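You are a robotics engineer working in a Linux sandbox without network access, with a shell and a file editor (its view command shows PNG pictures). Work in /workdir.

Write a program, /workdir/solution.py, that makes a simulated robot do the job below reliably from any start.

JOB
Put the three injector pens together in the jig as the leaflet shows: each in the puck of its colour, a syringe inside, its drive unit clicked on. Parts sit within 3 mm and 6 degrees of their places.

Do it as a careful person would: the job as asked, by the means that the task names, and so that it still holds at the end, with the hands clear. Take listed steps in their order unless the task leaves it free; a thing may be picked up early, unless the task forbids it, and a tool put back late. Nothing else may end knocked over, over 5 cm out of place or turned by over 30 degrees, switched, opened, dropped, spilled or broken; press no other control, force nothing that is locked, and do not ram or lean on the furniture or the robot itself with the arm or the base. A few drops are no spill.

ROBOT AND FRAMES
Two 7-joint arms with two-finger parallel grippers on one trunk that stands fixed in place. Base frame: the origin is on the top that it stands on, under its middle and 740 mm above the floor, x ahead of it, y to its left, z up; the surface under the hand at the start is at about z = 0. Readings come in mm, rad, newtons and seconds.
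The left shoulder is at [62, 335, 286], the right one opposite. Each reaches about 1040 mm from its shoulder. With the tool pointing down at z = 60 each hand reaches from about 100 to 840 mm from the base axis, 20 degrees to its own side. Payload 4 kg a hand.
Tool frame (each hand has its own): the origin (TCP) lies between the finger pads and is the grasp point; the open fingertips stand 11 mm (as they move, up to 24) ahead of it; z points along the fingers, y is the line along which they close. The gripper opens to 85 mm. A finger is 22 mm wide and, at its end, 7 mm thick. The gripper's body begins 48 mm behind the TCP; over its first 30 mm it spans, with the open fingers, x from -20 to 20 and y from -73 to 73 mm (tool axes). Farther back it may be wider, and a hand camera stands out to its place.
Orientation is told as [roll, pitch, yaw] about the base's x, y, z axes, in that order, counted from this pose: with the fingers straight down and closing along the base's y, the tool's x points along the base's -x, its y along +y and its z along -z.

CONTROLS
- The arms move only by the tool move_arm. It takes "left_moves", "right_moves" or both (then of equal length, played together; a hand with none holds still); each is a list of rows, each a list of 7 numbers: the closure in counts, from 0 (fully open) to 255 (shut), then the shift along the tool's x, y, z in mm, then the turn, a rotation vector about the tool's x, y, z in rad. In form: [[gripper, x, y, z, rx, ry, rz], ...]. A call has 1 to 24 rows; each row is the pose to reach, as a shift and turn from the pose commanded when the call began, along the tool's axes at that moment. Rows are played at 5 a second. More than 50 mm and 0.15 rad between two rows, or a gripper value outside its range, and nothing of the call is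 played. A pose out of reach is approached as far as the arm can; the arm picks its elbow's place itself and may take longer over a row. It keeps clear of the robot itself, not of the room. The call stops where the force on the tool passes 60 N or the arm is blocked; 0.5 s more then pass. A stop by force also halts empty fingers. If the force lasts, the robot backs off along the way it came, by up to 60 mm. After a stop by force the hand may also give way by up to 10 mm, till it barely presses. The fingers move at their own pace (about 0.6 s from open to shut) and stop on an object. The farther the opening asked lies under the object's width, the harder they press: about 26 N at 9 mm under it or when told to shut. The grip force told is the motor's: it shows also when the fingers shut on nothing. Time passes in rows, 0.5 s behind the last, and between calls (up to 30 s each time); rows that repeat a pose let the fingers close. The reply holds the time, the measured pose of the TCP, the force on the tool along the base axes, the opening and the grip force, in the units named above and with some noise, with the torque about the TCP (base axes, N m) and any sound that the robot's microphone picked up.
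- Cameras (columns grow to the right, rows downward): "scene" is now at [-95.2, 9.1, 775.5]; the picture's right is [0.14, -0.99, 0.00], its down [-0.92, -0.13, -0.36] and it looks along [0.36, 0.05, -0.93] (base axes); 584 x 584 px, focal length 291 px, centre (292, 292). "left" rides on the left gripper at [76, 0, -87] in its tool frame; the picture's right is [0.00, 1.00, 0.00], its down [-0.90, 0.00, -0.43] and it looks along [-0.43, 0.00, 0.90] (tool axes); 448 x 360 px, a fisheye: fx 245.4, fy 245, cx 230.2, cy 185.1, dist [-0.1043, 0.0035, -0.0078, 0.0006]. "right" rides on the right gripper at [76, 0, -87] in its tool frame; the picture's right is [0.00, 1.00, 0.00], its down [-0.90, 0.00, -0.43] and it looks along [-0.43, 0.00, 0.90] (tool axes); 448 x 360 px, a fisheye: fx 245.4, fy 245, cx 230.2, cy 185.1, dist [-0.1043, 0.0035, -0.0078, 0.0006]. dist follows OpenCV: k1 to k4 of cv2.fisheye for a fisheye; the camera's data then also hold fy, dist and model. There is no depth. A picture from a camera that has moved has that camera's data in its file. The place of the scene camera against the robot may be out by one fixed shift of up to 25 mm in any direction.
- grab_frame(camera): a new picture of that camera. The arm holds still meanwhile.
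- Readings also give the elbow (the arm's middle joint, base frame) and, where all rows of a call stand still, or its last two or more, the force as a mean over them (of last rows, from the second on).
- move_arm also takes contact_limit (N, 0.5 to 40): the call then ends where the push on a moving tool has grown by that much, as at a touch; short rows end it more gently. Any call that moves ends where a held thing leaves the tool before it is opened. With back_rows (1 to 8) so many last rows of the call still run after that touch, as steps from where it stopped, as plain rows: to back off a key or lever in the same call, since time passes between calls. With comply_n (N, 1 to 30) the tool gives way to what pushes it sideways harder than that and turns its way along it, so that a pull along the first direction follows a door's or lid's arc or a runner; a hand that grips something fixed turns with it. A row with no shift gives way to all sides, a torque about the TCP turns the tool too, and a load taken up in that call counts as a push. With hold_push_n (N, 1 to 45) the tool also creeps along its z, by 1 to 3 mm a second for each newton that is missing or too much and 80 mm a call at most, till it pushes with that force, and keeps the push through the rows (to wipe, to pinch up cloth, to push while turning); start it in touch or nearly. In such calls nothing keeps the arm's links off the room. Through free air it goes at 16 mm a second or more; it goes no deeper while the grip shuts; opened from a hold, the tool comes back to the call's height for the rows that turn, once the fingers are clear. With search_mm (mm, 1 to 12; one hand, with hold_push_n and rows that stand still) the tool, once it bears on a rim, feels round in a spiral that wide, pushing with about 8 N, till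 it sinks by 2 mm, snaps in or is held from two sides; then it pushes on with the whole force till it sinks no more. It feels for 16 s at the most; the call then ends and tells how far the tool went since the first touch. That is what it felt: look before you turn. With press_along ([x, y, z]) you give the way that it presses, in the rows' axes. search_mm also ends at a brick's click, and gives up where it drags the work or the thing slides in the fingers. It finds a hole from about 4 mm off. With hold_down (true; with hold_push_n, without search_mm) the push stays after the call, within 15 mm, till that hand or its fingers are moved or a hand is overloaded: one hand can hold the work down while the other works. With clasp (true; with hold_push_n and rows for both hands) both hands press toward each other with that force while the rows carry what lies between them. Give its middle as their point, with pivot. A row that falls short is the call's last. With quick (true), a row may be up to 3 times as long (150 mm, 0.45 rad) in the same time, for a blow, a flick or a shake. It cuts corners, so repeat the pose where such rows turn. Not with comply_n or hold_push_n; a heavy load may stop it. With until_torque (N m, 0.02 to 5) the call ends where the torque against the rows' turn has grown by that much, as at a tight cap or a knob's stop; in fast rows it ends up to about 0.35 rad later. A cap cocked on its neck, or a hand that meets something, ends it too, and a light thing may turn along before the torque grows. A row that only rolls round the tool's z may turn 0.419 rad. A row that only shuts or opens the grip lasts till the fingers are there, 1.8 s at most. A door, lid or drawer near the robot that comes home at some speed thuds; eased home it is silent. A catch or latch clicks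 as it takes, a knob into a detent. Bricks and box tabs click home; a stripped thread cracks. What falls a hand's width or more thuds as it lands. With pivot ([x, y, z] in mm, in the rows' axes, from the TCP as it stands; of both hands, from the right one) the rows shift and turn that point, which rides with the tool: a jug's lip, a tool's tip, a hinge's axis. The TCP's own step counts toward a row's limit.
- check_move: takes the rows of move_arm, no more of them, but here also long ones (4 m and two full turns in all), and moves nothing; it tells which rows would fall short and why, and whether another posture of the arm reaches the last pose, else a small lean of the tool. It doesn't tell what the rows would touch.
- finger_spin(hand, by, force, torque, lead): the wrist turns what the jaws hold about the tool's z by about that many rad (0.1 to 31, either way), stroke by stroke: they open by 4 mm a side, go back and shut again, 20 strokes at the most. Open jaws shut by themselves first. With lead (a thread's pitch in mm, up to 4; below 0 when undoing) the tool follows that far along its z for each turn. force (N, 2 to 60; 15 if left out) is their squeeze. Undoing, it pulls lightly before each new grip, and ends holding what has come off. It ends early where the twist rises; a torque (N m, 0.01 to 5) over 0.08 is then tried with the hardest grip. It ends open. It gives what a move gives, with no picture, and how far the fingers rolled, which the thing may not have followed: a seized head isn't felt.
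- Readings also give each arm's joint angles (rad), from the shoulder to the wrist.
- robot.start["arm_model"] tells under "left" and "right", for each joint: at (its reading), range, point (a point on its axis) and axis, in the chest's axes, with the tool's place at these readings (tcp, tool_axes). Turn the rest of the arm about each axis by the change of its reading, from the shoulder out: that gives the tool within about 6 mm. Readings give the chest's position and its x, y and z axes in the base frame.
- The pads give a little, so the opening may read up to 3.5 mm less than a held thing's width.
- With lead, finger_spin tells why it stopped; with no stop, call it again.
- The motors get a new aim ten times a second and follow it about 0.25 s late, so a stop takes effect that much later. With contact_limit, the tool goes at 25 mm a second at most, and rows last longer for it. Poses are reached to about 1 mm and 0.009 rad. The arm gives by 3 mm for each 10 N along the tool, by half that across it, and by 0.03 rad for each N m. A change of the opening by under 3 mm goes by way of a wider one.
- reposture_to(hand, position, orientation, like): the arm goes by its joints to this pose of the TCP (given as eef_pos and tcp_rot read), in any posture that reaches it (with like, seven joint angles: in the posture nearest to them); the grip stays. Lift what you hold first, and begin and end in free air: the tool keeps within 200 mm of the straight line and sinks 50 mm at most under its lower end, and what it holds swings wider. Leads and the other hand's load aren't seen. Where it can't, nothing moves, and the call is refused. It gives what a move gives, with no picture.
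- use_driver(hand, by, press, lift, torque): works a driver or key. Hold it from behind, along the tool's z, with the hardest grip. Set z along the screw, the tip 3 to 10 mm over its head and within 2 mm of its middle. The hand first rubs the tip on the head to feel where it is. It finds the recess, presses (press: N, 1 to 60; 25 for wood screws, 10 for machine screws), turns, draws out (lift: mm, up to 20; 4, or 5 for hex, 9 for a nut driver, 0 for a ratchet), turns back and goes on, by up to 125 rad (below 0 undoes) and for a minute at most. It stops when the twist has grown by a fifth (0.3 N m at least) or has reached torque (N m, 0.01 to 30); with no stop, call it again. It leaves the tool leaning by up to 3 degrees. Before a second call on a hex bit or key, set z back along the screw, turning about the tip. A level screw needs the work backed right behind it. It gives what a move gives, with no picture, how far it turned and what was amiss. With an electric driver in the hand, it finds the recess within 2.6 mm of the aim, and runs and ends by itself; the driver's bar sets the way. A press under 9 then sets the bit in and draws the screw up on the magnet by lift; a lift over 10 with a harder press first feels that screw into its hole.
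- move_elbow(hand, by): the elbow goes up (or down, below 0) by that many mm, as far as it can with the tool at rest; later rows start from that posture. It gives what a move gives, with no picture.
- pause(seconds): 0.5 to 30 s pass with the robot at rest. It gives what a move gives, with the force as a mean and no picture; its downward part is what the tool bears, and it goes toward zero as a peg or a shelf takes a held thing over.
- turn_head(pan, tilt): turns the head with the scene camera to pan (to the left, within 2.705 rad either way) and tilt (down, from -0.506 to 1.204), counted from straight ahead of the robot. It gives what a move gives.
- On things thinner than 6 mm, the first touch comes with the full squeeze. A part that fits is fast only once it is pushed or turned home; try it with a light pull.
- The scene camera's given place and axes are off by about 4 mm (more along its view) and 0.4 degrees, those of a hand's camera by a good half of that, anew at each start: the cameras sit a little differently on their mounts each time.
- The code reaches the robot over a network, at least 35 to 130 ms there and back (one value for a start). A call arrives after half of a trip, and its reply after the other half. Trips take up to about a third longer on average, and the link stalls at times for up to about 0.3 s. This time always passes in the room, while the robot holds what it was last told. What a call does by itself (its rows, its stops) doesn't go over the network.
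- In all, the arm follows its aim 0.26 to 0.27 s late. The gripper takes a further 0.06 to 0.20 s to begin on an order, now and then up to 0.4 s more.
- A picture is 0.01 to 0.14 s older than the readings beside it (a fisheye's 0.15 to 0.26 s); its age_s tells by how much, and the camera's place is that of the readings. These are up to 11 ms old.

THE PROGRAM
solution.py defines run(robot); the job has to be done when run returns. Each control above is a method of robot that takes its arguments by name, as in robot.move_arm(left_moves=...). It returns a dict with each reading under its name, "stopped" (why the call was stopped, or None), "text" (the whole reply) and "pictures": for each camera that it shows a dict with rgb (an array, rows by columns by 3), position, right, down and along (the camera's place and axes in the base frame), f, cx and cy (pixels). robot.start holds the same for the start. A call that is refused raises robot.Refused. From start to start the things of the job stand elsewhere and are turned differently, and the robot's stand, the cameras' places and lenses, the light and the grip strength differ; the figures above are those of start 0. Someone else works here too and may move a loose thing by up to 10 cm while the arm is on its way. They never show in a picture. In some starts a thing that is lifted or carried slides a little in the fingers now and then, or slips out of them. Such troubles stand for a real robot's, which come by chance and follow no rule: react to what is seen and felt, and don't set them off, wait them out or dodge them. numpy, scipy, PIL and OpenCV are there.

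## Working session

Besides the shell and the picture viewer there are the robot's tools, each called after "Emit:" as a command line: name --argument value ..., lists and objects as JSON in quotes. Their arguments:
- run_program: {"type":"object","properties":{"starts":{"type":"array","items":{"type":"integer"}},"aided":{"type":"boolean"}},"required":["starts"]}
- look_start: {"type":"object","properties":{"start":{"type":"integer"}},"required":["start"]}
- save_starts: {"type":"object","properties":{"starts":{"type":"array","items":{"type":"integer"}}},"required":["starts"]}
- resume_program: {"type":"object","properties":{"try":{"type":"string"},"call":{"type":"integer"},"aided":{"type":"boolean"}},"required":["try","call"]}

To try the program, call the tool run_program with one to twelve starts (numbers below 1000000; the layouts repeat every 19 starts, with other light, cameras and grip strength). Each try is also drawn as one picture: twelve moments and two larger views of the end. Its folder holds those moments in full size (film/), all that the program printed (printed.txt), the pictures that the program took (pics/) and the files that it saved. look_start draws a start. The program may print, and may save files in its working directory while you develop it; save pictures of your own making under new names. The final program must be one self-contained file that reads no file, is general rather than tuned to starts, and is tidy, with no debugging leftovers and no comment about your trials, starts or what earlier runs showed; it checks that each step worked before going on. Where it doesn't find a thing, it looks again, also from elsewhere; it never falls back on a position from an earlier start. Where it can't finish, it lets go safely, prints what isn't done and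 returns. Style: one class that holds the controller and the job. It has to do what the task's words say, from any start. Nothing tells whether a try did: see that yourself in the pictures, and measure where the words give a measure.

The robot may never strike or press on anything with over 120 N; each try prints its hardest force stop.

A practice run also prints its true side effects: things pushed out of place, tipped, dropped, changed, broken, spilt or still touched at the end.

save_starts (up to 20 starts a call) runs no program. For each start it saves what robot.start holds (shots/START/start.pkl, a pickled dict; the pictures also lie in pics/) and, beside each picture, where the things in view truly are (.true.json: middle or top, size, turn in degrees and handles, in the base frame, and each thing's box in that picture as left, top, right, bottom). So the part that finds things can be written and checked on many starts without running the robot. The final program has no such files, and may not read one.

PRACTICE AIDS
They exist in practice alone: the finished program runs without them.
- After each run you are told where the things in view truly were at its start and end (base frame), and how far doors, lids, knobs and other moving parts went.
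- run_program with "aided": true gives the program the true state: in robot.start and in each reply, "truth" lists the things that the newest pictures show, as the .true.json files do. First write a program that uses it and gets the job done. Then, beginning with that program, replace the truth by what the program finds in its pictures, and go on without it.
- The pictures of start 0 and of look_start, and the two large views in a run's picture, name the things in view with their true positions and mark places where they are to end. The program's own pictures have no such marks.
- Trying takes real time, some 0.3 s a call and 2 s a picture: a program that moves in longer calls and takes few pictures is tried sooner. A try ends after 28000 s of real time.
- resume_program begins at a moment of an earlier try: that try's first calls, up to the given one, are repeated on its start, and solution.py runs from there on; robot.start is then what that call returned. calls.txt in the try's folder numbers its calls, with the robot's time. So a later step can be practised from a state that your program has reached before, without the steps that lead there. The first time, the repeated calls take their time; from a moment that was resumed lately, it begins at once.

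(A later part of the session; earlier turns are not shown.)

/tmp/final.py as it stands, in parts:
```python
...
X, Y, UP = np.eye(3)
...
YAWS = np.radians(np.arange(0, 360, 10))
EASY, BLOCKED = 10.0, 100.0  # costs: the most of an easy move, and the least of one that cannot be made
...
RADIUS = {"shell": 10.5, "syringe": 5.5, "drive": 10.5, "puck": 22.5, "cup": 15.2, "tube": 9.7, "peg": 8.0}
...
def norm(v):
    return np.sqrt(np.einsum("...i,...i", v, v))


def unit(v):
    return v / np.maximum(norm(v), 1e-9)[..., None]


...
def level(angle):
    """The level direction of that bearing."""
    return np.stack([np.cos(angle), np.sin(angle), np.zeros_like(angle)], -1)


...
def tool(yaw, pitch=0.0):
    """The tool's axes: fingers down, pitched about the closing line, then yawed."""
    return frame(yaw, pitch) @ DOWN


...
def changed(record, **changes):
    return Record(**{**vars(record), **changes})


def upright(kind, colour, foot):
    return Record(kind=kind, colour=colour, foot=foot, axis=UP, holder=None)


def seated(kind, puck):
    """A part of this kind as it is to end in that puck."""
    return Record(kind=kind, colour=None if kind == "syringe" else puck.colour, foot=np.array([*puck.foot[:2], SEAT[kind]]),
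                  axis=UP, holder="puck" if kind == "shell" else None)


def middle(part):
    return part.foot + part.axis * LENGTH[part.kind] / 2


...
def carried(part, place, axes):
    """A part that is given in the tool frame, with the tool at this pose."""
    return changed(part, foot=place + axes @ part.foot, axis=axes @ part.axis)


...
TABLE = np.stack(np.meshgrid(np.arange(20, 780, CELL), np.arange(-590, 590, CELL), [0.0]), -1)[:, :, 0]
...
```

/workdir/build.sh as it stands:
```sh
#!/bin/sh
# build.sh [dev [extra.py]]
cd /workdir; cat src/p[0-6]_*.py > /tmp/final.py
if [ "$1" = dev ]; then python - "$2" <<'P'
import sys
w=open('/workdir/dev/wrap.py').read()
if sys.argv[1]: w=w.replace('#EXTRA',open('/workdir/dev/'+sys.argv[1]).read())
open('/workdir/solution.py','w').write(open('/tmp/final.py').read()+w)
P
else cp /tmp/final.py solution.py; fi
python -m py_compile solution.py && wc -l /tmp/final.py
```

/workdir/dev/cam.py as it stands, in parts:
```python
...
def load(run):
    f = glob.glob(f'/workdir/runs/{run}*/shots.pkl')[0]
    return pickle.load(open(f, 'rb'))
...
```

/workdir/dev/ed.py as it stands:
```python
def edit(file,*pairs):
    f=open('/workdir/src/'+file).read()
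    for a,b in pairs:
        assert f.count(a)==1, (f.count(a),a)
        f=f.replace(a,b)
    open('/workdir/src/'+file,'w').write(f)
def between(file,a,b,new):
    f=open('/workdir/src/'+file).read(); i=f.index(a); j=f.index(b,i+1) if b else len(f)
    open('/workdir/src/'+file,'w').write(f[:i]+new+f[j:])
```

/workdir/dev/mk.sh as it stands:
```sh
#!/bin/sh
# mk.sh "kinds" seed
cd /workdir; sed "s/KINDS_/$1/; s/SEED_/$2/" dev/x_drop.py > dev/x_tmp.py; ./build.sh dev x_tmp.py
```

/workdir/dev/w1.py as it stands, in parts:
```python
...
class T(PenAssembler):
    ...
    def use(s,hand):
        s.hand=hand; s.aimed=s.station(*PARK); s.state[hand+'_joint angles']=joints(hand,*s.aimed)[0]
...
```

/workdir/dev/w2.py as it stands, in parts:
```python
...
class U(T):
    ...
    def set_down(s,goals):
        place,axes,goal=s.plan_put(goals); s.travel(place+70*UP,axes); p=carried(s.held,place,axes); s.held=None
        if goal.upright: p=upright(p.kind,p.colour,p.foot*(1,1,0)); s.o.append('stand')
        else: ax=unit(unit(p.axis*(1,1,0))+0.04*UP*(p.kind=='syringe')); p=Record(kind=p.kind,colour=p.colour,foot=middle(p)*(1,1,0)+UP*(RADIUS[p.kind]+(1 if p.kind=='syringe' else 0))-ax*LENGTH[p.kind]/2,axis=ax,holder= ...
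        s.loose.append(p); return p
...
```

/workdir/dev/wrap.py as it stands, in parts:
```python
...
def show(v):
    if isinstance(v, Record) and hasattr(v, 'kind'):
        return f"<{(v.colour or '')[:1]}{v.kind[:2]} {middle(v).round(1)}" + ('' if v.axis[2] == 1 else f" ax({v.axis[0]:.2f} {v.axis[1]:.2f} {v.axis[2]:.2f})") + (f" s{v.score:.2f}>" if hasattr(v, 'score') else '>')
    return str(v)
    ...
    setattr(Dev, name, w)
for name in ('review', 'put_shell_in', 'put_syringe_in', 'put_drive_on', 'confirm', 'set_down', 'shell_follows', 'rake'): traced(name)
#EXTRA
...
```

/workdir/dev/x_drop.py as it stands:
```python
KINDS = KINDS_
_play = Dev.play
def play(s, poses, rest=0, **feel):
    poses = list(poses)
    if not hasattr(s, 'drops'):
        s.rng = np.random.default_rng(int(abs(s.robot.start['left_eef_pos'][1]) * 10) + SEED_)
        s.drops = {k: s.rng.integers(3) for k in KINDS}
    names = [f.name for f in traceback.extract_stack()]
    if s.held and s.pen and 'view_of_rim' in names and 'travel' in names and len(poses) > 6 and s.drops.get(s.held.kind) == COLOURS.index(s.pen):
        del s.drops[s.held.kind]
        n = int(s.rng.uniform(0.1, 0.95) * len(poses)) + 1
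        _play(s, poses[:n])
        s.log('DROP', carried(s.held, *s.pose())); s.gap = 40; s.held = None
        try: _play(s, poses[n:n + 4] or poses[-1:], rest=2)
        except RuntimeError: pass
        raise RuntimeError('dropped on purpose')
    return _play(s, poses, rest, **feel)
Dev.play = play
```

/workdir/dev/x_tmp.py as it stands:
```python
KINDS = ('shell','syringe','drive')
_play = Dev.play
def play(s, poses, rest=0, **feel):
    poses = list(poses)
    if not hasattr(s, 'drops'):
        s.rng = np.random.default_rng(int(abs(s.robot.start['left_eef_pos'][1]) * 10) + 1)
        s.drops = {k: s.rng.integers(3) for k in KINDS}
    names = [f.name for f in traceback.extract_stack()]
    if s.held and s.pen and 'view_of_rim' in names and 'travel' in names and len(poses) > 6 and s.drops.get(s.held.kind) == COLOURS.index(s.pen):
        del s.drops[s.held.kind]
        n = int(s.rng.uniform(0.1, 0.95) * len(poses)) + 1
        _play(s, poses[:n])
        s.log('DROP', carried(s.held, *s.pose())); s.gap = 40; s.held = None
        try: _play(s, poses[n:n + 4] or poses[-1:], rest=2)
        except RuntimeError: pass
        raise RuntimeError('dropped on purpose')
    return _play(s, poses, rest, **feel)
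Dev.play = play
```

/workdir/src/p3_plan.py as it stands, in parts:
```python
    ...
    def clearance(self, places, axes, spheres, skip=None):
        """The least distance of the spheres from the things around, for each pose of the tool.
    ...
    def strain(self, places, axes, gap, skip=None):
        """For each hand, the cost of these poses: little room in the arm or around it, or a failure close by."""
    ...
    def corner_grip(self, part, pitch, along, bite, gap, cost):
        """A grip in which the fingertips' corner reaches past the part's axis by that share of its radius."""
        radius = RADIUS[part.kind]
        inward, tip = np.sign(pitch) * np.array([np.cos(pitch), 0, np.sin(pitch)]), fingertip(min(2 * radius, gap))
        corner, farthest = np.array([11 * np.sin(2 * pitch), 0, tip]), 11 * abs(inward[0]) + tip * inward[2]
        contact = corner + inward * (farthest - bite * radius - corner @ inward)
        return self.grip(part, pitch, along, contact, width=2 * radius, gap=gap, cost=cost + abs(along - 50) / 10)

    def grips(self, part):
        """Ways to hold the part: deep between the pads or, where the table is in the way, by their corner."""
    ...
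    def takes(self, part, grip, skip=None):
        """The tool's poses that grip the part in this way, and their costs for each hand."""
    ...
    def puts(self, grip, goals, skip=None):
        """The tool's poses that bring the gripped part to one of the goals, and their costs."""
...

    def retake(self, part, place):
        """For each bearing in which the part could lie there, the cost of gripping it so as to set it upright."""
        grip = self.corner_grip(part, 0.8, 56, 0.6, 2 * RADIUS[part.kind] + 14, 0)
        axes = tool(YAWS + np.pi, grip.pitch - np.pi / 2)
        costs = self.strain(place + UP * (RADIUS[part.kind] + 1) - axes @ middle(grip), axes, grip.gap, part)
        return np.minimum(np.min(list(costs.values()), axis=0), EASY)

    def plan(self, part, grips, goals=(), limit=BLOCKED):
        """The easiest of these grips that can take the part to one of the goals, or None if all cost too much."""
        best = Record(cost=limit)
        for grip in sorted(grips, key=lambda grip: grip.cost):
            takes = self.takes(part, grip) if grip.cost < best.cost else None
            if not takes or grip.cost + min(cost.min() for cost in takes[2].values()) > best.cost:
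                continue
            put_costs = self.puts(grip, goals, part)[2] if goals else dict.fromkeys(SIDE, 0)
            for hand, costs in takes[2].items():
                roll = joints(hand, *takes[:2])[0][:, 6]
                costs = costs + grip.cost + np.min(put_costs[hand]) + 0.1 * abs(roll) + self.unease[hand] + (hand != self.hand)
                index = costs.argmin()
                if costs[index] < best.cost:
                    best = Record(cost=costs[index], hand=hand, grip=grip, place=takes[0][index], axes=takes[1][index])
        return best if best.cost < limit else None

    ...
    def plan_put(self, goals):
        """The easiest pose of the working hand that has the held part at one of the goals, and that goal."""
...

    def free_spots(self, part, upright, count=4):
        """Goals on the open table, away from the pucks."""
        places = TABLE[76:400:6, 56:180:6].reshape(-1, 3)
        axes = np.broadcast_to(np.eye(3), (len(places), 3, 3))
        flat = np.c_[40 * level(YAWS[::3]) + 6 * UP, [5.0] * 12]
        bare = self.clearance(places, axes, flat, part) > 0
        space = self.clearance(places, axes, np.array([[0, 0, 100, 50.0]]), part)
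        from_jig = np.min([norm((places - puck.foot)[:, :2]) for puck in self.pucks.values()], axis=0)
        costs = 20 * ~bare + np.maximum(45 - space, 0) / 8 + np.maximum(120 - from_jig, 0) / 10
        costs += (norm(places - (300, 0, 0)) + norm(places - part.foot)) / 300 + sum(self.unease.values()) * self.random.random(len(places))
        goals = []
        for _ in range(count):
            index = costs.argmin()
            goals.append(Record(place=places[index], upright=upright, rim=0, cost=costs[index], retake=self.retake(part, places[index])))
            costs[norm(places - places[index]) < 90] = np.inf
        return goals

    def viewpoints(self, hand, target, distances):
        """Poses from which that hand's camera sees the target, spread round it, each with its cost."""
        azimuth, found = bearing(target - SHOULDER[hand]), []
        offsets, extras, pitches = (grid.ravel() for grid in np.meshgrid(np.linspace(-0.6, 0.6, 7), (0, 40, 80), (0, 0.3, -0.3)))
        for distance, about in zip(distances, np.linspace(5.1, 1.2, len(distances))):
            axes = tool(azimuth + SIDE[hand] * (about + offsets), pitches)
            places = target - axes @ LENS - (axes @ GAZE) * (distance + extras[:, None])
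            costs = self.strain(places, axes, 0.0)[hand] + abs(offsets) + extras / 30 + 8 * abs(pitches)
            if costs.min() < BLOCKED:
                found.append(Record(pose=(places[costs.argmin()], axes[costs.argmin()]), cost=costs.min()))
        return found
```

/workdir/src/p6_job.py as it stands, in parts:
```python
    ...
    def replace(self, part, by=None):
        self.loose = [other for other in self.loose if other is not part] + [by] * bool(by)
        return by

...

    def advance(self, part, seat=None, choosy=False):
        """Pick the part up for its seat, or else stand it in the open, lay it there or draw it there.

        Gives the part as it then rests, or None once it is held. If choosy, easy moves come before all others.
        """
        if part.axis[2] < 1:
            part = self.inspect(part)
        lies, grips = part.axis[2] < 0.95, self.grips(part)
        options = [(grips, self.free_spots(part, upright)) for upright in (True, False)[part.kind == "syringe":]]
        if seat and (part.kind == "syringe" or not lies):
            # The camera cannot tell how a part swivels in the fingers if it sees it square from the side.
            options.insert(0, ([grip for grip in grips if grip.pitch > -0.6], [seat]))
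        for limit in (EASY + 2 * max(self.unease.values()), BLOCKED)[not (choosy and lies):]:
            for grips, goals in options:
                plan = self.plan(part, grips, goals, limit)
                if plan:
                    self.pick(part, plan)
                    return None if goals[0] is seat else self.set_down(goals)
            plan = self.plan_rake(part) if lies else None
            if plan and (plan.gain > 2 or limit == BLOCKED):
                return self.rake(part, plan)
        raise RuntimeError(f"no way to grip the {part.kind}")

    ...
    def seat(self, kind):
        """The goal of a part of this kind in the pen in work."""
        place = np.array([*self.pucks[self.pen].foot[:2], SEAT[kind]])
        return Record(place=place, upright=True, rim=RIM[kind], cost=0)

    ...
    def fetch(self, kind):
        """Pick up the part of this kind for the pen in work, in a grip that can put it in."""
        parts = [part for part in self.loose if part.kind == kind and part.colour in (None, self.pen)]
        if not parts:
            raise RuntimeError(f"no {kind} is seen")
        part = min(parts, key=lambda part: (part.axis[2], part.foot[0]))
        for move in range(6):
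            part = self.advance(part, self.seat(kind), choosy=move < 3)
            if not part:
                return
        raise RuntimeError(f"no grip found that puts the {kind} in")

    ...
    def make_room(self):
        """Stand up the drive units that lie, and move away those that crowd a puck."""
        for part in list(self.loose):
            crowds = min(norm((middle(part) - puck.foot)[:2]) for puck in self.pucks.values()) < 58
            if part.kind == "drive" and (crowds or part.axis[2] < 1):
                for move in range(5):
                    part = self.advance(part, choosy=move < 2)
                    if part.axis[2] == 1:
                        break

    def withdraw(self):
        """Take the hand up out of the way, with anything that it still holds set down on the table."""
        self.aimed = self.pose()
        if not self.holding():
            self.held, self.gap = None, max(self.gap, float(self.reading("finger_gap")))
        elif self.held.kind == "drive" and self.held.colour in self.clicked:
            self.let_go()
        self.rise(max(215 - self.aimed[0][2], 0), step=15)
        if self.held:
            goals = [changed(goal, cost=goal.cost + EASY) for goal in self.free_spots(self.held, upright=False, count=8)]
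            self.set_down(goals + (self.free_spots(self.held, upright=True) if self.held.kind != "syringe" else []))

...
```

```bash
cd /workdir; python - <<'P'
import sys; sys.path.insert(0,'dev')
from ed import *
between('p3_plan.py','    def retake(','    def plan(self','''    def retake(self, part, place):
        """For each bearing in which the part could lie there, the cost of gripping it so as to set it upright."""
        costs = []
        for pitch in (0.8, -0.9)[:1 if part.kind == "syringe" else 2]:
            grip = self.corner_grip(part, pitch, 56, 0.6, 2 * RADIUS[part.kind] + 14, 0)
            axes = tool(YAWS + np.pi * (pitch > 0), pitch - np.copysign(np.pi / 2, pitch))
            costs += self.strain(place + UP * (RADIUS[part.kind] + 1) - axes @ middle(grip), axes, grip.gap, part).values()
        return np.minimum(np.min(costs, axis=0), 2 * EASY)

''')
between('p3_plan.py','    def free_spots(','    def viewpoints','''    def free_spots(self, part, upright, count=5):
        """Goals on the open table, away from the pucks."""
        places = TABLE[76:400:6, 56:180:6].reshape(-1, 3)
        axes = np.broadcast_to(np.eye(3), (len(places), 3, 3))
        flat = np.c_[40 * level(YAWS[::3]) + 6 * UP, [5.0] * 12]
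        bare = self.clearance(places, axes, flat, part) > 0
        space = self.clearance(places, axes, np.array([[0, 0, 100, 50.0]]), part)
        from_jig = np.min([norm((places - puck.foot)[:, :2]) for puck in self.pucks.values()], axis=0)
        costs = 20 * ~bare + np.maximum(45 - space, 0) / 8 + np.maximum(120 - from_jig, 0) / 10
        costs += (norm(places - (300, 0, 0)) + norm(places - part.foot)) / 300 + sum(self.unease.values()) * self.random.random(len(places))
        costs -= costs.min()
        goals = []
        for _ in range(count):
            place, cost = places[costs.argmin()], costs.min()
            goals.append(Record(place=place, upright=upright, rim=0, cost=cost, retake=None if upright else self.retake(part, place)))
            costs[norm(places - place) < 90] = np.inf
        return goals

''')
edit('p6_job.py',
('def advance(self, part, seat=None, choosy=False):','def advance(self, part, moves, seat=None):'),
('If choosy, easy moves come before all others.','Easy moves come first, the less so the more\n        moves have been made with it.'),
('for limit in (EASY + 2 * max(self.unease.values()), BLOCKED)[not (choosy and lies):]:','for limit in (EASY * (1 + moves) + 2 * max(self.unease.values()), BLOCKED)[not lies:]:'),
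('''        for move in range(6):
            part = self.advance(part, self.seat(kind), choosy=move < 3)''','''        for moves in range(7):
            part = self.advance(part, moves, self.seat(kind))'''),
('''                for move in range(5):
                    part = self.advance(part, choosy=move < 2)''','''                for moves in range(5):
                    part = self.advance(part, moves)'''))
P
(python dev/w2.py 1 shell 022_start13 022_start5 022_start8 > /tmp/o1 &  python dev/w2.py 2 drive 022_start13 022_start2 022_start11 > /tmp/o2; wait); cat /tmp/o1 /tmp/o2 | sed -E 's/ax\(//; s/ +/ /g' | cut -c1-150 | grep -E "lay.*lay|FAIL|Counter|rake|\b[lr][1-9][0-9]\("
```

```text
13 <tsh [203.9 273.2 10.5] -0.33 0.94 0.00)> r3(p110) lay r1(p110) lay l10(p-52) stand l1(p-14) 20s
13 <tsh [326.8 312.5 10.5] -0.20 0.98 0.00)> l1(p-130) lay l1(p52) lay l7(p42) stand l0(p0) 17s
13 <tsh [150.8 -58.9 10.5] -0.41 0.91 0.00)> r10(p52) stand r1(p-14) 4s
t5 <tsh [342.6 158.7 10.5] -0.80 -0.61 0.00)> l10(p-52) stand l1(p0) 2s
t5 <tsh [ 334.3 -285.8 10.5] 0.96 -0.28 0.00)> l1(p110) lay l1(p110) lay l2(p110) lay l1(p110) lay r7(p42) stand r0(p0) 21s
t5 <tsh [324.7 -50.4 10.5] 0.97 -0.25 0.00)> l14(p-70) lay l3(p52) stand l2(p-29) 4s
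t5 <tsh [418.1 357.4 10.5] 0.99 0.14 0.00)> l3(p70) lay l11(p-52) stand l1(p0) 6s
t5 <tsh [ 204.5 -366.8 10.5] -0.04 -1.00 0.00)> l2(p110) lay l1(p110) lay l1(p110) lay l1(p110) lay l1(p110) lay l1(p110) lay l1(p110) lay FAIL no gri
t8 <tsh [287.2 393.9 10.5] -0.59 0.81 0.00)> l5(p52) lay l1(p52) lay l4(p52) stand l0(p0) 9s
t8 <tsh [206.3 387.8 10.5] 1.00 0.02 0.00)> l1(p52) lay l1(p52) lay l1(p52) lay l1(p52) lay l1(p52) lay l1(p52) lay l1(p52) lay FAIL no grip found tha
t8 <tsh [ 221. -213.3 10.5] 0.46 -0.89 0.00)> rake l2(p70) lay l5(p52) stand l0(p0) 13s
Counter({'ok': 28, 'fail': 2})
13 <tdr [295.2 340. 10.5] -0.40 -0.92 0.00)> l1(p-130) lay l1(p52) lay l1(p52) lay l9(p-52) stand l1(p-14) 24s
13 <tdr [179. 345.8 10.5] -0.98 0.17 0.00)> l1(p-130) lay l1(p-130) lay l9(p-52) stand l1(p-14) 17s
t2 <tdr [277.2 408.4 10.5] 0.14 0.99 0.00)> l1(p52) lay l1(p52) lay l7(p42) stand l0(p0) 12s
11 <tdr [ 401.8 -312.7 10.5] 0.98 -0.19 0.00)> rake r3(p70) lay r5(p42) stand r0(p0) 6s
Counter({'ok': 30})
```

```bash
cd /workdir; cat > /tmp/dbg.py <<'P'
import sys; sys.path.insert(0,'/workdir/dev')
from w1 import *
j=T.__new__(T); vars(j).update(pickle.load(open('/tmp/w_022_start8.pkl','rb'))); j.shunned=[]; j.pen='teal'; j.use('left')
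j.loose=[p for p in j.loose if p.kind!='shell']
part=Record(kind='shell',colour='teal',foot=np.array([161,387,10.5]),axis=X,holder=None); j.loose.append(part)
print(j.leaflet, j.wall, [s[:2] for s in j.slabs])
for g in j.free_spots(part,False): print(g.place,round(g.cost,1),g.retake[::2].round().astype(int))
P
python /tmp/dbg.py
```

```text
namespace(foot=array([432.5, -52.5,   0. ]), yaw=np.float64(0.0)) 620.0 [(array([268.7, -48.6,  10. ]), np.float64(-1.5710068908537538)), (array([285. , 247.5,   0. ]), np.float64(0.5410520681182421)), (array([ 287.5, -325. ,    0. ]), np.float64(3.0019663134302466))]
[175. 125.   0.] 0.0 [ 0  1 20 20 20 20 20 20 20 20 20 20 20  0  0 20  3  1]
[220. 380.   0.] 0.0 [ 0  0  0  0  0  0  3 20 20 20 20 20 20 20 20 20  5 20]
[340. 140.   0.] 0.0 [20 20  0  1 20 20  2 20  2  1  2 20 20  6  4  6  4 20]
[430. 305.   0.] 0.6 [20 20 20  0  0  0  2 20 20 20  3 20  0  1  3 20 20 20]
[400. 395.   0.] 0.7 [20 20 20  0  0  0  0  3 20 20  4 20 20 20  1 20 20 20]
```

```bash
cd /workdir; cat >> /tmp/dbg.py <<'P'
goals=j.free_spots(part,False); p=j.plan(part,j.grips(part),goals); j.held=p.grip; j.hand=p.hand; j.replace(part)
pl,ax,g=j.plan_put(goals); q=carried(j.held,pl,ax); print(show(q),g.place); j.held=None
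q.axis=unit(q.axis*(1,1,0)); q.foot=g.place+10.5*UP-45*q.axis; j.loose.append(q)
G=j.free_spots(q,True); print([x.place for x in G])
for grip in j.grips(q):
    t=j.takes(q,grip)
    if t and abs(grip.pitch)<1 and grip.gap>33: print(round(np.degrees(grip.pitch)),round(grip.cost,1),grip.contact,{h:c.min().round(1) for h,c in t[2].items()},{h:c.min().round(1) for h,c in j.puts(grip,G,q)[2].items()})
P
python /tmp/dbg.py | tail -32 | sed 's/np.float64//g'
```

```text
[430. 305.   0.] 0.6 [20 20 20  0  0  0  2 20 20 20  3 20  0  1  3 20 20 20]
[400. 395.   0.] 0.7 [20 20 20  0  0  0  0  3 20 20  4 20 20 20  1 20 20 20]
<tsh [340.  140.   11.5] ax(0.77 0.64 0.00)> [340. 140.   0.]
[array([340., 140.,   0.]), array([175., 125.,   0.]), array([160., -10.,   0.]), array([460., 260.,   0.]), array([ 160., -190.,    0.])]
42 0 [0. 0. 7.] {'left': (117.0), 'right': (140.2)} {'left': (2.1), 'right': (0.7)}
-42 0 [0. 0. 7.] {'left': (122.4), 'right': (140.2)} {'left': (0.0), 'right': (0.3)}
52 0 [0. 0. 7.] {'left': (117.7), 'right': (135.0)} {'left': (3.4), 'right': (2.3)}
-52 0 [0. 0. 7.] {'left': (122.4), 'right': (135.0)} {'left': (0.8), 'right': (1.2)}
42 1.0 [ 4.1  0.  17.8] {'left': (1.6), 'right': (124.8)} {'left': (2.2), 'right': (0.7)}
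42 3.2 [ 6.3  0.  19.7] {'left': (0.7), 'right': (123.9)} {'left': (2.2), 'right': (0.8)}
42 2.2 [ 4.1  0.  17.8] {'left': (1.6), 'right': (124.8)} {'left': (2.1), 'right': (0.6)}
42 4.4 [ 6.3  0.  19.7] {'left': (0.9), 'right': (124.0)} {'left': (2.1), 'right': (0.6)}
42 2.4 [ 4.1  0.  17.8] {'left': (1.6), 'right': (124.9)} {'left': (2.3), 'right': (0.9)}
42 4.6 [ 6.3  0.  19.7] {'left': (0.7), 'right': (124.0)} {'left': (2.3), 'right': (1.0)}
-42 1.0 [-4.1  0.  17.8] {'left': (105.4), 'right': (123.3)} {'left': (0.0), 'right': (0.4)}
-42 3.2 [-6.3  0.  19.7] {'left': (8.1), 'right': (123.2)} {'left': (0.0), 'right': (0.4)}
-42 2.2 [-4.1  0.  17.8] {'left': (106.4), 'right': (124.4)} {'left': (0.0), 'right': (0.3)}
-42 4.4 [-6.3  0.  19.7] {'left': (106.0), 'right': (124.0)} {'left': (0.0), 'right': (0.2)}
-42 2.4 [-4.1  0.  17.8] {'left': (106.2), 'right': (124.1)} {'left': (0.0), 'right': (0.4)}
-42 4.6 [-6.3  0.  19.7] {'left': (105.8), 'right': (123.8)} {'left': (0.0), 'right': (0.4)}
52 1.0 [ 5.1  0.  16.8] {'left': (0.0), 'right': (117.4)} {'left': (3.6), 'right': (2.4)}
52 3.2 [ 6.9  0.  19.1] {'left': (0.0), 'right': (117.4)} {'left': (3.8), 'right': (2.4)}
52 2.2 [ 5.1  0.  16.8] {'left': (0.0), 'right': (117.3)} {'left': (3.3), 'right': (2.3)}
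52 4.4 [ 6.9  0.  19.1] {'left': (0.0), 'right': (117.3)} {'left': (3.3), 'right': (2.3)}
52 2.4 [ 5.1  0.  16.8] {'left': (0.0), 'right': (117.6)} {'left': (7.2), 'right': (2.5)}
52 4.6 [ 6.9  0.  19.1] {'left': (0.0), 'right': (117.6)} {'left': (7.9), 'right': (2.5)}
-52 1.0 [-5.1  0.  16.8] {'left': (104.5), 'right': (117.4)} {'left': (0.8), 'right': (1.2)}
-52 3.2 [-6.9  0.  19.1] {'left': (5.6), 'right': (117.4)} {'left': (0.8), 'right': (1.2)}
-52 2.2 [-5.1  0.  16.8] {'left': (104.5), 'right': (117.3)} {'left': (0.8), 'right': (1.2)}
-52 4.4 [-6.9  0.  19.1] {'left': (6.1), 'right': (117.3)} {'left': (0.8), 'right': (1.2)}
-52 2.4 [-5.1  0.  16.8] {'left': (104.6), 'right': (117.6)} {'left': (0.8), 'right': (1.3)}
-52 4.6 [-6.9  0.  19.1] {'left': (4.6), 'right': (117.6)} {'left': (0.8), 'right': (1.3)}
```

```bash
cd /workdir; cat > /tmp/dbg.py <<'P'
import sys; sys.path.insert(0,'/workdir/dev'); sys.argv=['',1,'shell']
from w2 import *
j=U.__new__(U); vars(j).update(pickle.load(open('/tmp/w_022_start8.pkl','rb'))); j.shunned=[]; j.pen='teal'; j.use('left'); j.o=[]
j.loose=[p for p in j.loose if p.kind!='shell' or p.colour=='purple']; j.fitted={('shell','orange'):seated('shell',j.pucks['orange'])}
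part=Record(kind='shell',colour='teal',foot=np.array([161.3,387,10.5]),axis=unit(np.array([1,.02,0])),holder=None); j.loose.append(part)
for m in range(2):
    part=j.advance(part,m,j.seat('shell')); print(show(part),j.o)
q=part; G=j.free_spots(q,True); print([(x.place,round(x.cost,1)) for x in G])
for grip in j.grips(q):
    t=j.takes(q,grip)
    if t and abs(grip.pitch)<1 and grip.gap>33 and 0<grip.cost<1.5: print(round(np.degrees(grip.pitch)),round(grip.cost,1),grip.contact,{h:c.min().round(1) for h,c in t[2].items()},{h:c.min().round(1) for h,c in j.puts(grip,G,q)[2].items()})
P
python /tmp/dbg.py | sed 's/np.float64//g'
```

```text
Counter()
<tsh [220.  380.   10.5] ax(0.94 0.34 0.00)> ['l1(p52)', 'lay']
<tsh [220.  380.   10.5] ax(0.94 0.34 0.00)> ['l1(p52)', 'lay', 'l1(p52)', 'lay']
[(array([175., 125.,   0.]), (0.0)), (array([340., 140.,   0.]), (0.0)), (array([220., 380.,   0.]), (0.1)), (array([430., 335.,   0.]), (0.7)), (array([160., -10.,   0.]), (0.8))]
42 1.0 [ 4.1  0.  17.8] {'left': (1.6), 'right': (141.3)} {'left': (104.3), 'right': (0.1)}
-42 1.0 [-4.1  0.  17.8] {'left': (109.9), 'right': (141.3)} {'left': (0.0), 'right': (0.0)}
52 1.0 [ 5.1  0.  16.8] {'left': (0.0), 'right': (131.9)} {'left': (105.8), 'right': (2.8)}
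-52 1.0 [-5.1  0.  16.8] {'left': (109.8), 'right': (131.9)} {'left': (0.8), 'right': (1.8)}
```

```bash
cd /workdir; python - <<'P'
import sys; sys.path.insert(0,'dev')
from ed import *
edit('p3_plan.py',
('def free_spots(self, part, upright, count=5):','def free_spots(self, part, upright, count):'),
('''        costs -= costs.min()
''','''        costs += 20 * (not upright) * (norm(places - middle(part)) < 70)
        costs -= costs.min()
'''),
('''        """Goals on the open table, away from the pucks."""''','''        """Goals on the open table, away from the pucks. A part is not laid down again where it lies."""'''))
edit('p6_job.py',
('self.free_spots(part, upright)) for upright in (True, False)[part.kind == "syringe":]]','self.free_spots(part, upright, 9 if upright else 5))\n                   for upright in (True, False)[part.kind == "syringe":]]'),
('''            goals = [changed(goal, cost=goal.cost + EASY) for goal in self.free_spots(self.held, upright=False, count=8)]
            self.set_down(goals + (self.free_spots(self.held, upright=True) if self.held.kind != "syringe" else []))''',
'''            part = carried(self.held, *self.aimed)
            goals = [changed(goal, cost=goal.cost + EASY) for goal in self.free_spots(part, False, 9)]
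            self.set_down(goals + self.free_spots(part, True, 9 * (part.kind != "syringe")))'''))
P
(python dev/w2.py 1 shell 022_start13 022_start5 022_start8 > /tmp/o1 &  python dev/w2.py 2 drive 022_start13 022_start2 022_start11 > /tmp/o2; wait); cat /tmp/o1 /tmp/o2 | sed -E 's/ax\(//; s/ +/ /g' | cut -c1-150 | grep -E "lay.*lay|FAIL|Counter|rake|\b[lr][1-9][0-9]\("
```

```text
13 <tsh [150.8 -58.9 10.5] -0.41 0.91 0.00)> r10(p52) stand r2(p-29) 3s
t5 <tsh [342.6 158.7 10.5] -0.80 -0.61 0.00)> l10(p-52) stand l1(p0) 2s
t5 <tsh [324.7 -50.4 10.5] 0.97 -0.25 0.00)> l14(p-70) lay l3(p52) stand l2(p-29) 7s
t8 <tsh [ 221. -213.3 10.5] 0.46 -0.89 0.00)> rake r16(p52) stand r0(p0) 7s
Counter({'ok': 30})
11 <tdr [ 401.8 -312.7 10.5] 0.98 -0.19 0.00)> rake r3(p70) lay r4(p42) stand r1(p-14) 8s
Counter({'ok': 30})
```

```bash
cd /workdir; sed -i "s/'put_syringe_in', 'put_drive_on'/'put_syringe_in', 'feed', 'put_drive_on'/" dev/wrap.py; dev/mk.sh "('shell','syringe','drive')" 1
```

```text
1495 /tmp/final.py
```

Emit:
run_program --starts '[13,5,8,11,14,1,4,6]' --aided true

```text
start 13: the program ran to its end; ended at 2888 s after 1375 calls; force stops 0; side effects: none; picture: runs/024_start13/film.png
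truly, at the start (base frame, mm): orange pen shell middle [177.0, 122.0, 57.0], turned 82.0 degrees; filled pen syringe middle [257.0, 181.0, 52.0], turned 82.0 degrees; teal pen shell middle [108.0, 132.0, 57.0], turned 82.0 degrees; filled pen syringe middle [187.0, 191.0, 52.0], turned 82.0 degrees; purple pen shell middle [247.0, 111.0, 57.0], turned 82.0 degrees; filled pen syringe middle [118.0, 201.0, 52.0], turned 82.0 degrees; orange drive unit middle [372.0, -392.0, 37.0], turned 21.0 degrees; teal drive unit middle [289.0, -7.0, 37.0], turned -155.0 degrees; purple drive unit middle [167.0, -192.0, 37.0], turned 54.0 degrees; leaflet middle [470.0, -87.0, 133.0], turned -90.0 degrees; drive unit board middle [250.0, -330.0, 12.0], turned -90.0 degrees
truly, at the end (base frame, mm): orange pen shell middle [220.0, -14.0, 55.0], turned 71.0 degrees; teal pen shell middle [220.0, -100.0, 55.0], turned 89.0 degrees; purple pen shell middle [221.0, -185.0, 55.0], turned 96.0 degrees; orange drive unit middle [220.0, -14.0, 125.0], turned 91.0 degrees; teal drive unit middle [289.0, -7.0, 37.0], turned -155.0 degrees; purple drive unit middle [221.0, -185.0, 125.0], turned 29.0 degrees; test vial middle [320.0, 703.0, 39.0], turned 90.0 degrees; test vial middle [190.0, 765.0, 39.0], turned 90.0 degrees; drive unit board middle [250.0, -330.0, 12.0], turned -90.0 degrees; spacer sleeve middle [210.0, -895.0, 35.0], turned 90.0 degrees
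Mishap: dropped on purpose
Mishap: dropped on purpose
Mishap: no way to grip the syringe
Mishap: no way to grip the syringe
Mishap: no way to grip the syringe
Mishap: no way to grip the syringe
Mishap: no free way for the arm
Mishap: the fingers met something on the way to the syringe
Mishap: the syringe does not go in
Mishap: the arm fell short of its aim
Mishap: the syringe is not seen in its place
Mishap: dropped on purpose
Not fitted: teal syringe, teal drive

start 5: the program ran to its end; ended at 730 s after 393 calls; force stops 0; side effects: none; picture: runs/024_start5/film.png
truly, at the start (base frame, mm): orange pen shell middle [237.0, 208.0, 57.0], turned 97.0 degrees; filled pen syringe middle [299.0, 285.0, 52.0], turned 97.0 degrees; teal pen shell middle [168.0, 200.0, 57.0], turned 97.0 degrees; filled pen syringe middle [229.0, 277.0, 52.0], turned 97.0 degrees; purple pen shell middle [307.0, 216.0, 57.0], turned 97.0 degrees; filled pen syringe middle [159.0, 269.0, 52.0], turned 97.0 degrees; orange drive unit middle [303.0, -180.0, 49.0], turned -132.0 degrees; teal drive unit middle [307.0, -96.0, 37.0], turned -50.0 degrees; purple drive unit middle [350.0, -4.0, 37.0], turned -180.0 degrees; leaflet middle [484.0, 0.0, 133.0], turned -90.0 degrees; drive unit board middle [219.0, -196.0, 12.0], turned -90.0 degrees; shell board middle [233.0, 243.0, 24.0], turned -83.0 degrees
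truly, at the end (base frame, mm): orange pen shell middle [220.0, 86.0, 55.0], turned 92.0 degrees; teal pen shell middle [220.0, 0.0, 55.0], turned 82.0 degrees; purple pen shell middle [220.0, -85.0, 55.0], turned 125.0 degrees; orange drive unit middle [220.0, 86.0, 125.0], turned -93.0 degrees; teal drive unit middle [220.0, 0.0, 125.0], turned -50.0 degrees; purple drive unit middle [220.0, -85.0, 125.0], turned 161.0 degrees; spacer sleeve middle [210.0, -795.0, 35.0], turned 90.0 degrees; test vial middle [190.0, 803.0, 39.0], turned 90.0 degrees; test vial middle [255.0, 865.0, 39.0], turned 90.0 degrees; spacer sleeve middle [155.0, -795.0, 35.0], turned 90.0 degrees; spacer sleeve middle [210.0, -855.0, 35.0], turned 90.0 degrees; test vial middle [190.0, 865.0, 39.0], turned 90.0 degrees; spacer sleeve middle [155.0, -855.0, 35.0], turned 90.0 degrees
Mishap: dropped on purpose
Mishap: dropped on purpose
Mishap: dropped on purpose
All three pens are assembled.

start 8: the program ran to its end; ended at 1301 s after 633 calls; force stops 0; side effects: none; picture: runs/024_start8/film.png
truly, at the start (base frame, mm): orange pen shell middle [303.0, 218.0, 57.0], turned 120.0 degrees; filled pen syringe middle [328.0, 314.0, 52.0], turned 120.0 degrees; teal pen shell middle [242.0, 183.0, 57.0], turned 120.0 degrees; filled pen syringe middle [268.0, 279.0, 52.0], turned 120.0 degrees; purple pen shell middle [363.0, 253.0, 57.0], turned 120.0 degrees; filled pen syringe middle [207.0, 244.0, 52.0], turned 120.0 degrees; orange drive unit middle [265.0, -216.0, 37.0], turned 52.0 degrees; teal drive unit middle [402.0, 54.0, 37.0], turned 76.0 degrees; purple drive unit middle [323.0, -254.0, 10.0], turned -8.0 degrees; leaflet middle [529.0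, -50.0, 133.0], turned -90.0 degrees; shell board middle [285.0, 248.0, 24.0], turned -60.0 degrees; drive unit board middle [288.0, -327.0, 12.0], turned -98.0 degrees
truly, at the end (base frame, mm): orange pen shell middle [270.0, 35.0, 55.0], turned 111.0 degrees; filled pen syringe middle [270.0, -135.0, 62.0], turned 43.0 degrees; teal pen shell middle [270.0, -50.0, 55.0], turned 90.0 degrees; filled pen syringe middle [269.0, -50.0, 62.0], turned 60.0 degrees; purple pen shell middle [270.0, -134.0, 55.0], turned -180.0 degrees; filled pen syringe middle [270.0, 36.0, 62.0], turned -95.0 degrees; orange drive unit middle [270.0, 35.0, 125.0], turned 136.0 degrees; teal drive unit middle [270.0, -50.0, 125.0], turned 76.0 degrees; purple drive unit middle [270.0, -134.0, 125.0], turned -143.0 degrees; spacer sleeve middle [260.0, -845.0, 35.0], turned 90.0 degrees; drive unit board middle [288.0, -327.0, 12.0], turned -98.0 degrees; spacer sleeve middle [205.0, -845.0, 35.0], turned 90.0 degrees; spacer sleeve middle [260.0, -905.0, 35.0], turned 90.0 degrees; spacer sleeve middle [205.0, -905.0, 35.0], turned 90.0 degrees
Mishap: dropped on purpose
Mishap: dropped on purpose
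Mishap: dropped on purpose
All three pens are assembled.

start 11: the program ran to its end; ended at 1206 s after 591 calls; force stops 0; side effects: none; picture: runs/024_start11/film.png
truly, at the start (base frame, mm): orange pen shell middle [255.0, 221.0, 57.0], turned 105.0 degrees; filled pen syringe middle [303.0, 307.0, 52.0], turned 105.0 degrees; teal pen shell middle [187.0, 203.0, 57.0], turned 105.0 degrees; filled pen syringe middle [236.0, 289.0, 52.0], turned 105.0 degrees; purple pen shell middle [322.0, 240.0, 57.0], turned 105.0 degrees; filled pen syringe middle [168.0, 270.0, 52.0], turned 105.0 degrees; orange drive unit middle [222.0, -11.0, 47.0], turned 100.0 degrees; teal drive unit middle [270.0, -348.0, 37.0], turned 10.0 degrees; purple drive unit middle [297.0, -80.0, 37.0], turned 162.0 degrees; leaflet middle [473.0, -78.0, 133.0], turned -89.0 degrees; drive unit board middle [250.0, -280.0, 12.0], turned -90.0 degrees; shell board middle [245.0, 255.0, 24.0], turned -75.0 degrees
truly, at the end (base frame, mm): orange pen shell middle [220.0, 35.0, 55.0], turned 85.0 degrees; teal pen shell middle [220.0, -50.0, 55.0], turned 72.0 degrees; purple pen shell middle [220.0, -135.0, 55.0], turned 145.0 degrees; orange drive unit middle [220.0, 35.0, 125.0], turned 100.0 degrees; teal drive unit middle [220.0, -50.0, 125.0], turned 9.0 degrees; purple drive unit middle [220.0, -135.0, 125.0], turned 139.0 degrees; test vial middle [190.0, 753.0, 39.0], turned 90.0 degrees; test vial middle [255.0, 815.0, 39.0], turned 90.0 degrees; test vial middle [190.0, 815.0, 39.0], turned 90.0 degrees; spacer sleeve middle [210.0, -845.0, 35.0], turned 90.0 degrees; spacer sleeve middle [155.0, -845.0, 35.0], turned 90.0 degrees; spacer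 sleeve middle [210.0, -905.0, 35.0], turned 90.0 degrees; drive unit board middle [250.0, -280.0, 12.0], turned -90.0 degrees
Mishap: dropped on purpose
Mishap: dropped on purpose
Mishap: dropped on purpose
All three pens are assembled.

start 14: the program ran to its end; ended at 1469 s after 728 calls; force stops 0; side effects: none; picture: runs/024_start14/film.png
truly, at the start (base frame, mm): orange pen shell middle [336.0, 185.0, 57.0], turned 92.0 degrees; filled pen syringe middle [403.0, 257.0, 52.0], turned 92.0 degrees; teal pen shell middle [266.0, 183.0, 57.0], turned 92.0 degrees; filled pen syringe middle [333.0, 255.0, 52.0], turned 92.0 degrees; purple pen shell middle [406.0, 187.0, 57.0], turned 92.0 degrees; filled pen syringe middle [263.0, 253.0, 52.0], turned 92.0 degrees; orange drive unit middle [273.0, -185.0, 37.0], turned 106.0 degrees; teal drive unit middle [355.0, -362.0, 49.0], turned 4.0 degrees; purple drive unit middle [358.0, -211.0, 37.0], turned 5.0 degrees; leaflet middle [595.0, -120.0, 133.0], turned -91.0 degrees; shell board middle [335.0, 220.0, 24.0], turned -88.0 degrees; drive unit board middle [322.0, -317.0, 12.0], turned -112.0 degrees
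truly, at the end (base frame, mm): orange pen shell middle [370.0, 35.0, 55.0], turned -171.0 degrees; teal pen shell middle [370.0, -50.0, 55.0], turned 61.0 degrees; purple pen shell middle [370.0, -135.0, 55.0], turned 39.0 degrees; orange drive unit middle [370.0, 35.0, 125.0], turned 115.0 degrees; teal drive unit middle [370.0, -50.0, 125.0], turned 44.0 degrees; purple drive unit middle [370.0, -135.0, 125.0], turned -83.0 degrees; test vial middle [405.0, 753.0, 39.0], turned 90.0 degrees; test vial middle [340.0, 753.0, 39.0], turned 90.0 degrees; test vial middle [470.0, 753.0, 39.0], turned 90.0 degrees; test vial middle [405.0, 815.0, 39.0], turned 90.0 degrees; test vial middle [470.0, 815.0, 39.0], turned 90.0 degrees; spacer sleeve middle [360.0, -845.0, 35.0], turned 90.0 degrees; spacer sleeve middle [305.0, -845.0, 35.0], turned 90.0 degrees; drive unit board middle [322.0, -317.0, 12.0], turned -112.0 degrees; spacer sleeve middle [360.0, -905.0, 35.0], turned 90.0 degrees; spacer sleeve middle [305.0, -905.0, 35.0], turned 90.0 degrees
Mishap: dropped on purpose
Mishap: the shell did not stay standing
Mishap: dropped on purpose
Mishap: dropped on purpose
All three pens are assembled.

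start 1: the program ran to its end; ended at 1636 s after 806 calls; force stops 0; side effects: none; picture: runs/024_start1/film.png
truly, at the start (base frame, mm): orange pen shell middle [315.0, 181.0, 57.0], turned 118.0 degrees; filled pen syringe middle [344.0, 276.0, 52.0], turned 118.0 degrees; teal pen shell middle [253.0, 148.0, 57.0], turned 118.0 degrees; filled pen syringe middle [282.0, 243.0, 52.0], turned 118.0 degrees; purple pen shell middle [377.0, 214.0, 57.0], turned 118.0 degrees; filled pen syringe middle [220.0, 210.0, 52.0], turned 118.0 degrees; orange drive unit middle [484.0, -145.0, 37.0], turned -103.0 degrees; teal drive unit middle [375.0, -91.0, 47.0], turned 9.0 degrees; purple drive unit middle [303.0, -204.0, 37.0], turned -112.0 degrees; shell board middle [298.0, 212.0, 24.0], turned -62.0 degrees; drive unit board middle [400.0, -280.0, 12.0], turned -90.0 degrees; leaflet middle [627.0, -55.0, 133.0], turned -88.0 degrees
truly, at the end (base frame, mm): orange pen shell middle [370.0, 35.0, 55.0], turned 81.0 degrees; filled pen syringe middle [370.0, -136.0, 62.0], turned -44.0 degrees; teal pen shell middle [370.0, -50.0, 55.0], turned 98.0 degrees; filled pen syringe middle [370.0, -50.0, 62.0], turned 80.0 degrees; purple pen shell middle [370.0, -135.0, 55.0], turned -158.0 degrees; filled pen syringe middle [370.0, 35.0, 62.0], turned 88.0 degrees; orange drive unit middle [370.0, 35.0, 125.0], turned 3.0 degrees; teal drive unit middle [370.0, -50.0, 125.0], turned -42.0 degrees; purple drive unit middle [370.0, -135.0, 125.0], turned -122.0 degrees; test vial middle [405.0, 753.0, 39.0], turned 90.0 degrees; test vial middle [470.0, 753.0, 39.0], turned 90.0 degrees; test vial middle [470.0, 815.0, 39.0], turned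 90.0 degrees; spacer sleeve middle [360.0, -845.0, 35.0], turned 90.0 degrees; spacer sleeve middle [305.0, -845.0, 35.0], turned 90.0 degrees; spacer sleeve middle [360.0, -905.0, 35.0], turned 90.0 degrees; spacer sleeve middle [305.0, -905.0, 35.0], turned 90.0 degrees
Mishap: dropped on purpose
Mishap: dropped on purpose
Mishap: no way to put the syringe down
Mishap: dropped on purpose
Mishap: the fingers met something on the way to the drive
All three pens are assembled.

start 4: the program ran to its end; ended at 1596 s after 772 calls; force stops 0; side effects: none; picture: runs/024_start4/film.png
truly, at the start (base frame, mm): orange pen shell middle [260.0, 183.0, 57.0], turned 117.0 degrees; filled pen syringe middle [290.0, 277.0, 52.0], turned 117.0 degrees; teal pen shell middle [198.0, 151.0, 57.0], turned 117.0 degrees; filled pen syringe middle [228.0, 245.0, 52.0], turned 117.0 degrees; purple pen shell middle [322.0, 215.0, 57.0], turned 117.0 degrees; filled pen syringe middle [166.0, 213.0, 52.0], turned 117.0 degrees; orange drive unit middle [308.0, -49.0, 47.0], turned -44.0 degrees; teal drive unit middle [239.0, 26.0, 37.0], turned 97.0 degrees; purple drive unit middle [271.0, -239.0, 49.0], turned -125.0 degrees; leaflet middle [485.0, 138.0, 133.0], turned -90.0 degrees; shell board middle [244.0, 214.0, 24.0], turned -63.0 degrees; drive unit board middle [238.0, -254.0, 12.0], turned -119.0 degrees
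truly, at the end (base frame, mm): orange pen shell middle [320.0, 85.0, 55.0], turned 86.0 degrees; teal pen shell middle [320.0, 0.0, 55.0], turned 28.0 degrees; purple pen shell middle [320.0, -85.0, 55.0], turned 98.0 degrees; orange drive unit middle [320.0, 85.0, 125.0], turned -34.0 degrees; teal drive unit middle [320.0, 0.0, 125.0], turned 33.0 degrees; purple drive unit middle [320.0, -85.0, 125.0], turned -105.0 degrees; test vial middle [355.0, 803.0, 39.0], turned 90.0 degrees; test vial middle [420.0, 803.0, 39.0], turned 90.0 degrees; spacer sleeve middle [310.0, -795.0, 35.0], turned 90.0 degrees; test vial middle [290.0, 803.0, 39.0], turned 90.0 degrees; spacer sleeve middle [255.0, -795.0, 35.0], turned 90.0 degrees; spacer sleeve middle [310.0, -855.0, 35.0], turned 90.0 degrees; test vial middle [355.0, 865.0, 39.0], turned 90.0 degrees; test vial middle [420.0, 865.0, 39.0], turned 90.0 degrees; spacer sleeve middle [255.0, -855.0, 35.0], turned 90.0 degrees; spacer board middle [200.0, -825.0, 16.0], turned -90.0 degrees
Mishap: dropped on purpose
Mishap: the syringe is no longer where it was seen
Mishap: the syringe is no longer where it was seen
Mishap: the syringe is no longer where it was seen
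Mishap: dropped on purpose
Mishap: dropped on purpose
All three pens are assembled.

start 6: the program ran to its end; ended at 1487 s after 724 calls; force stops 0; side effects: none; picture: runs/024_start6/film.png
truly, at the start (base frame, mm): orange pen shell middle [280.0, 252.0, 57.0], turned 86.0 degrees; filled pen syringe middle [355.0, 317.0, 52.0], turned 86.0 degrees; teal pen shell middle [210.0, 258.0, 57.0], turned 86.0 degrees; filled pen syringe middle [285.0, 322.0, 52.0], turned 86.0 degrees; purple pen shell middle [349.0, 247.0, 57.0], turned 86.0 degrees; filled pen syringe middle [215.0, 328.0, 52.0], turned 86.0 degrees; orange drive unit middle [293.0, -251.0, 49.0], turned -131.0 degrees; teal drive unit middle [351.0, -248.0, 37.0], turned 115.0 degrees; purple drive unit middle [344.0, 16.0, 37.0], turned 130.0 degrees; leaflet middle [519.0, 100.0, 133.0], turned -86.0 degrees; shell board middle [282.0, 287.0, 24.0], turned -94.0 degrees; drive unit board middle [208.0, -220.0, 12.0], turned -103.0 degrees
truly, at the end (base frame, mm): orange pen shell middle [270.0, 135.0, 55.0], turned 51.0 degrees; filled pen syringe middle [270.0, -35.0, 62.0], turned 13.0 degrees; teal pen shell middle [270.0, 50.0, 55.0], turned -18.0 degrees; filled pen syringe middle [270.0, 50.0, 62.0], turned 76.0 degrees; purple pen shell middle [270.0, -35.0, 55.0], turned 73.0 degrees; orange drive unit middle [270.0, 135.0, 125.0], turned -101.0 degrees; teal drive unit middle [270.0, 50.0, 125.0], turned -131.0 degrees; purple drive unit middle [270.0, -35.0, 125.0], turned 127.0 degrees; spacer sleeve middle [260.0, -745.0, 35.0], turned 90.0 degrees; spacer sleeve middle [205.0, -745.0, 35.0], turned 90.0 degrees; spacer sleeve middle [260.0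, -805.0, 35.0], turned 90.0 degrees; spacer sleeve middle [205.0, -805.0, 35.0], turned 90.0 degrees; test vial middle [240.0, 853.0, 39.0], turned 90.0 degrees; spacer board middle [150.0, -775.0, 16.0], turned -90.0 degrees; shell board middle [282.0, 287.0, 24.0], turned -95.0 degrees; test vial middle [240.0, 915.0, 39.0], turned 90.0 degrees
Mishap: dropped on purpose
Mishap: dropped on purpose
Mishap: no way to grip the syringe
Mishap: dropped on purpose
All three pens are assembled.
```

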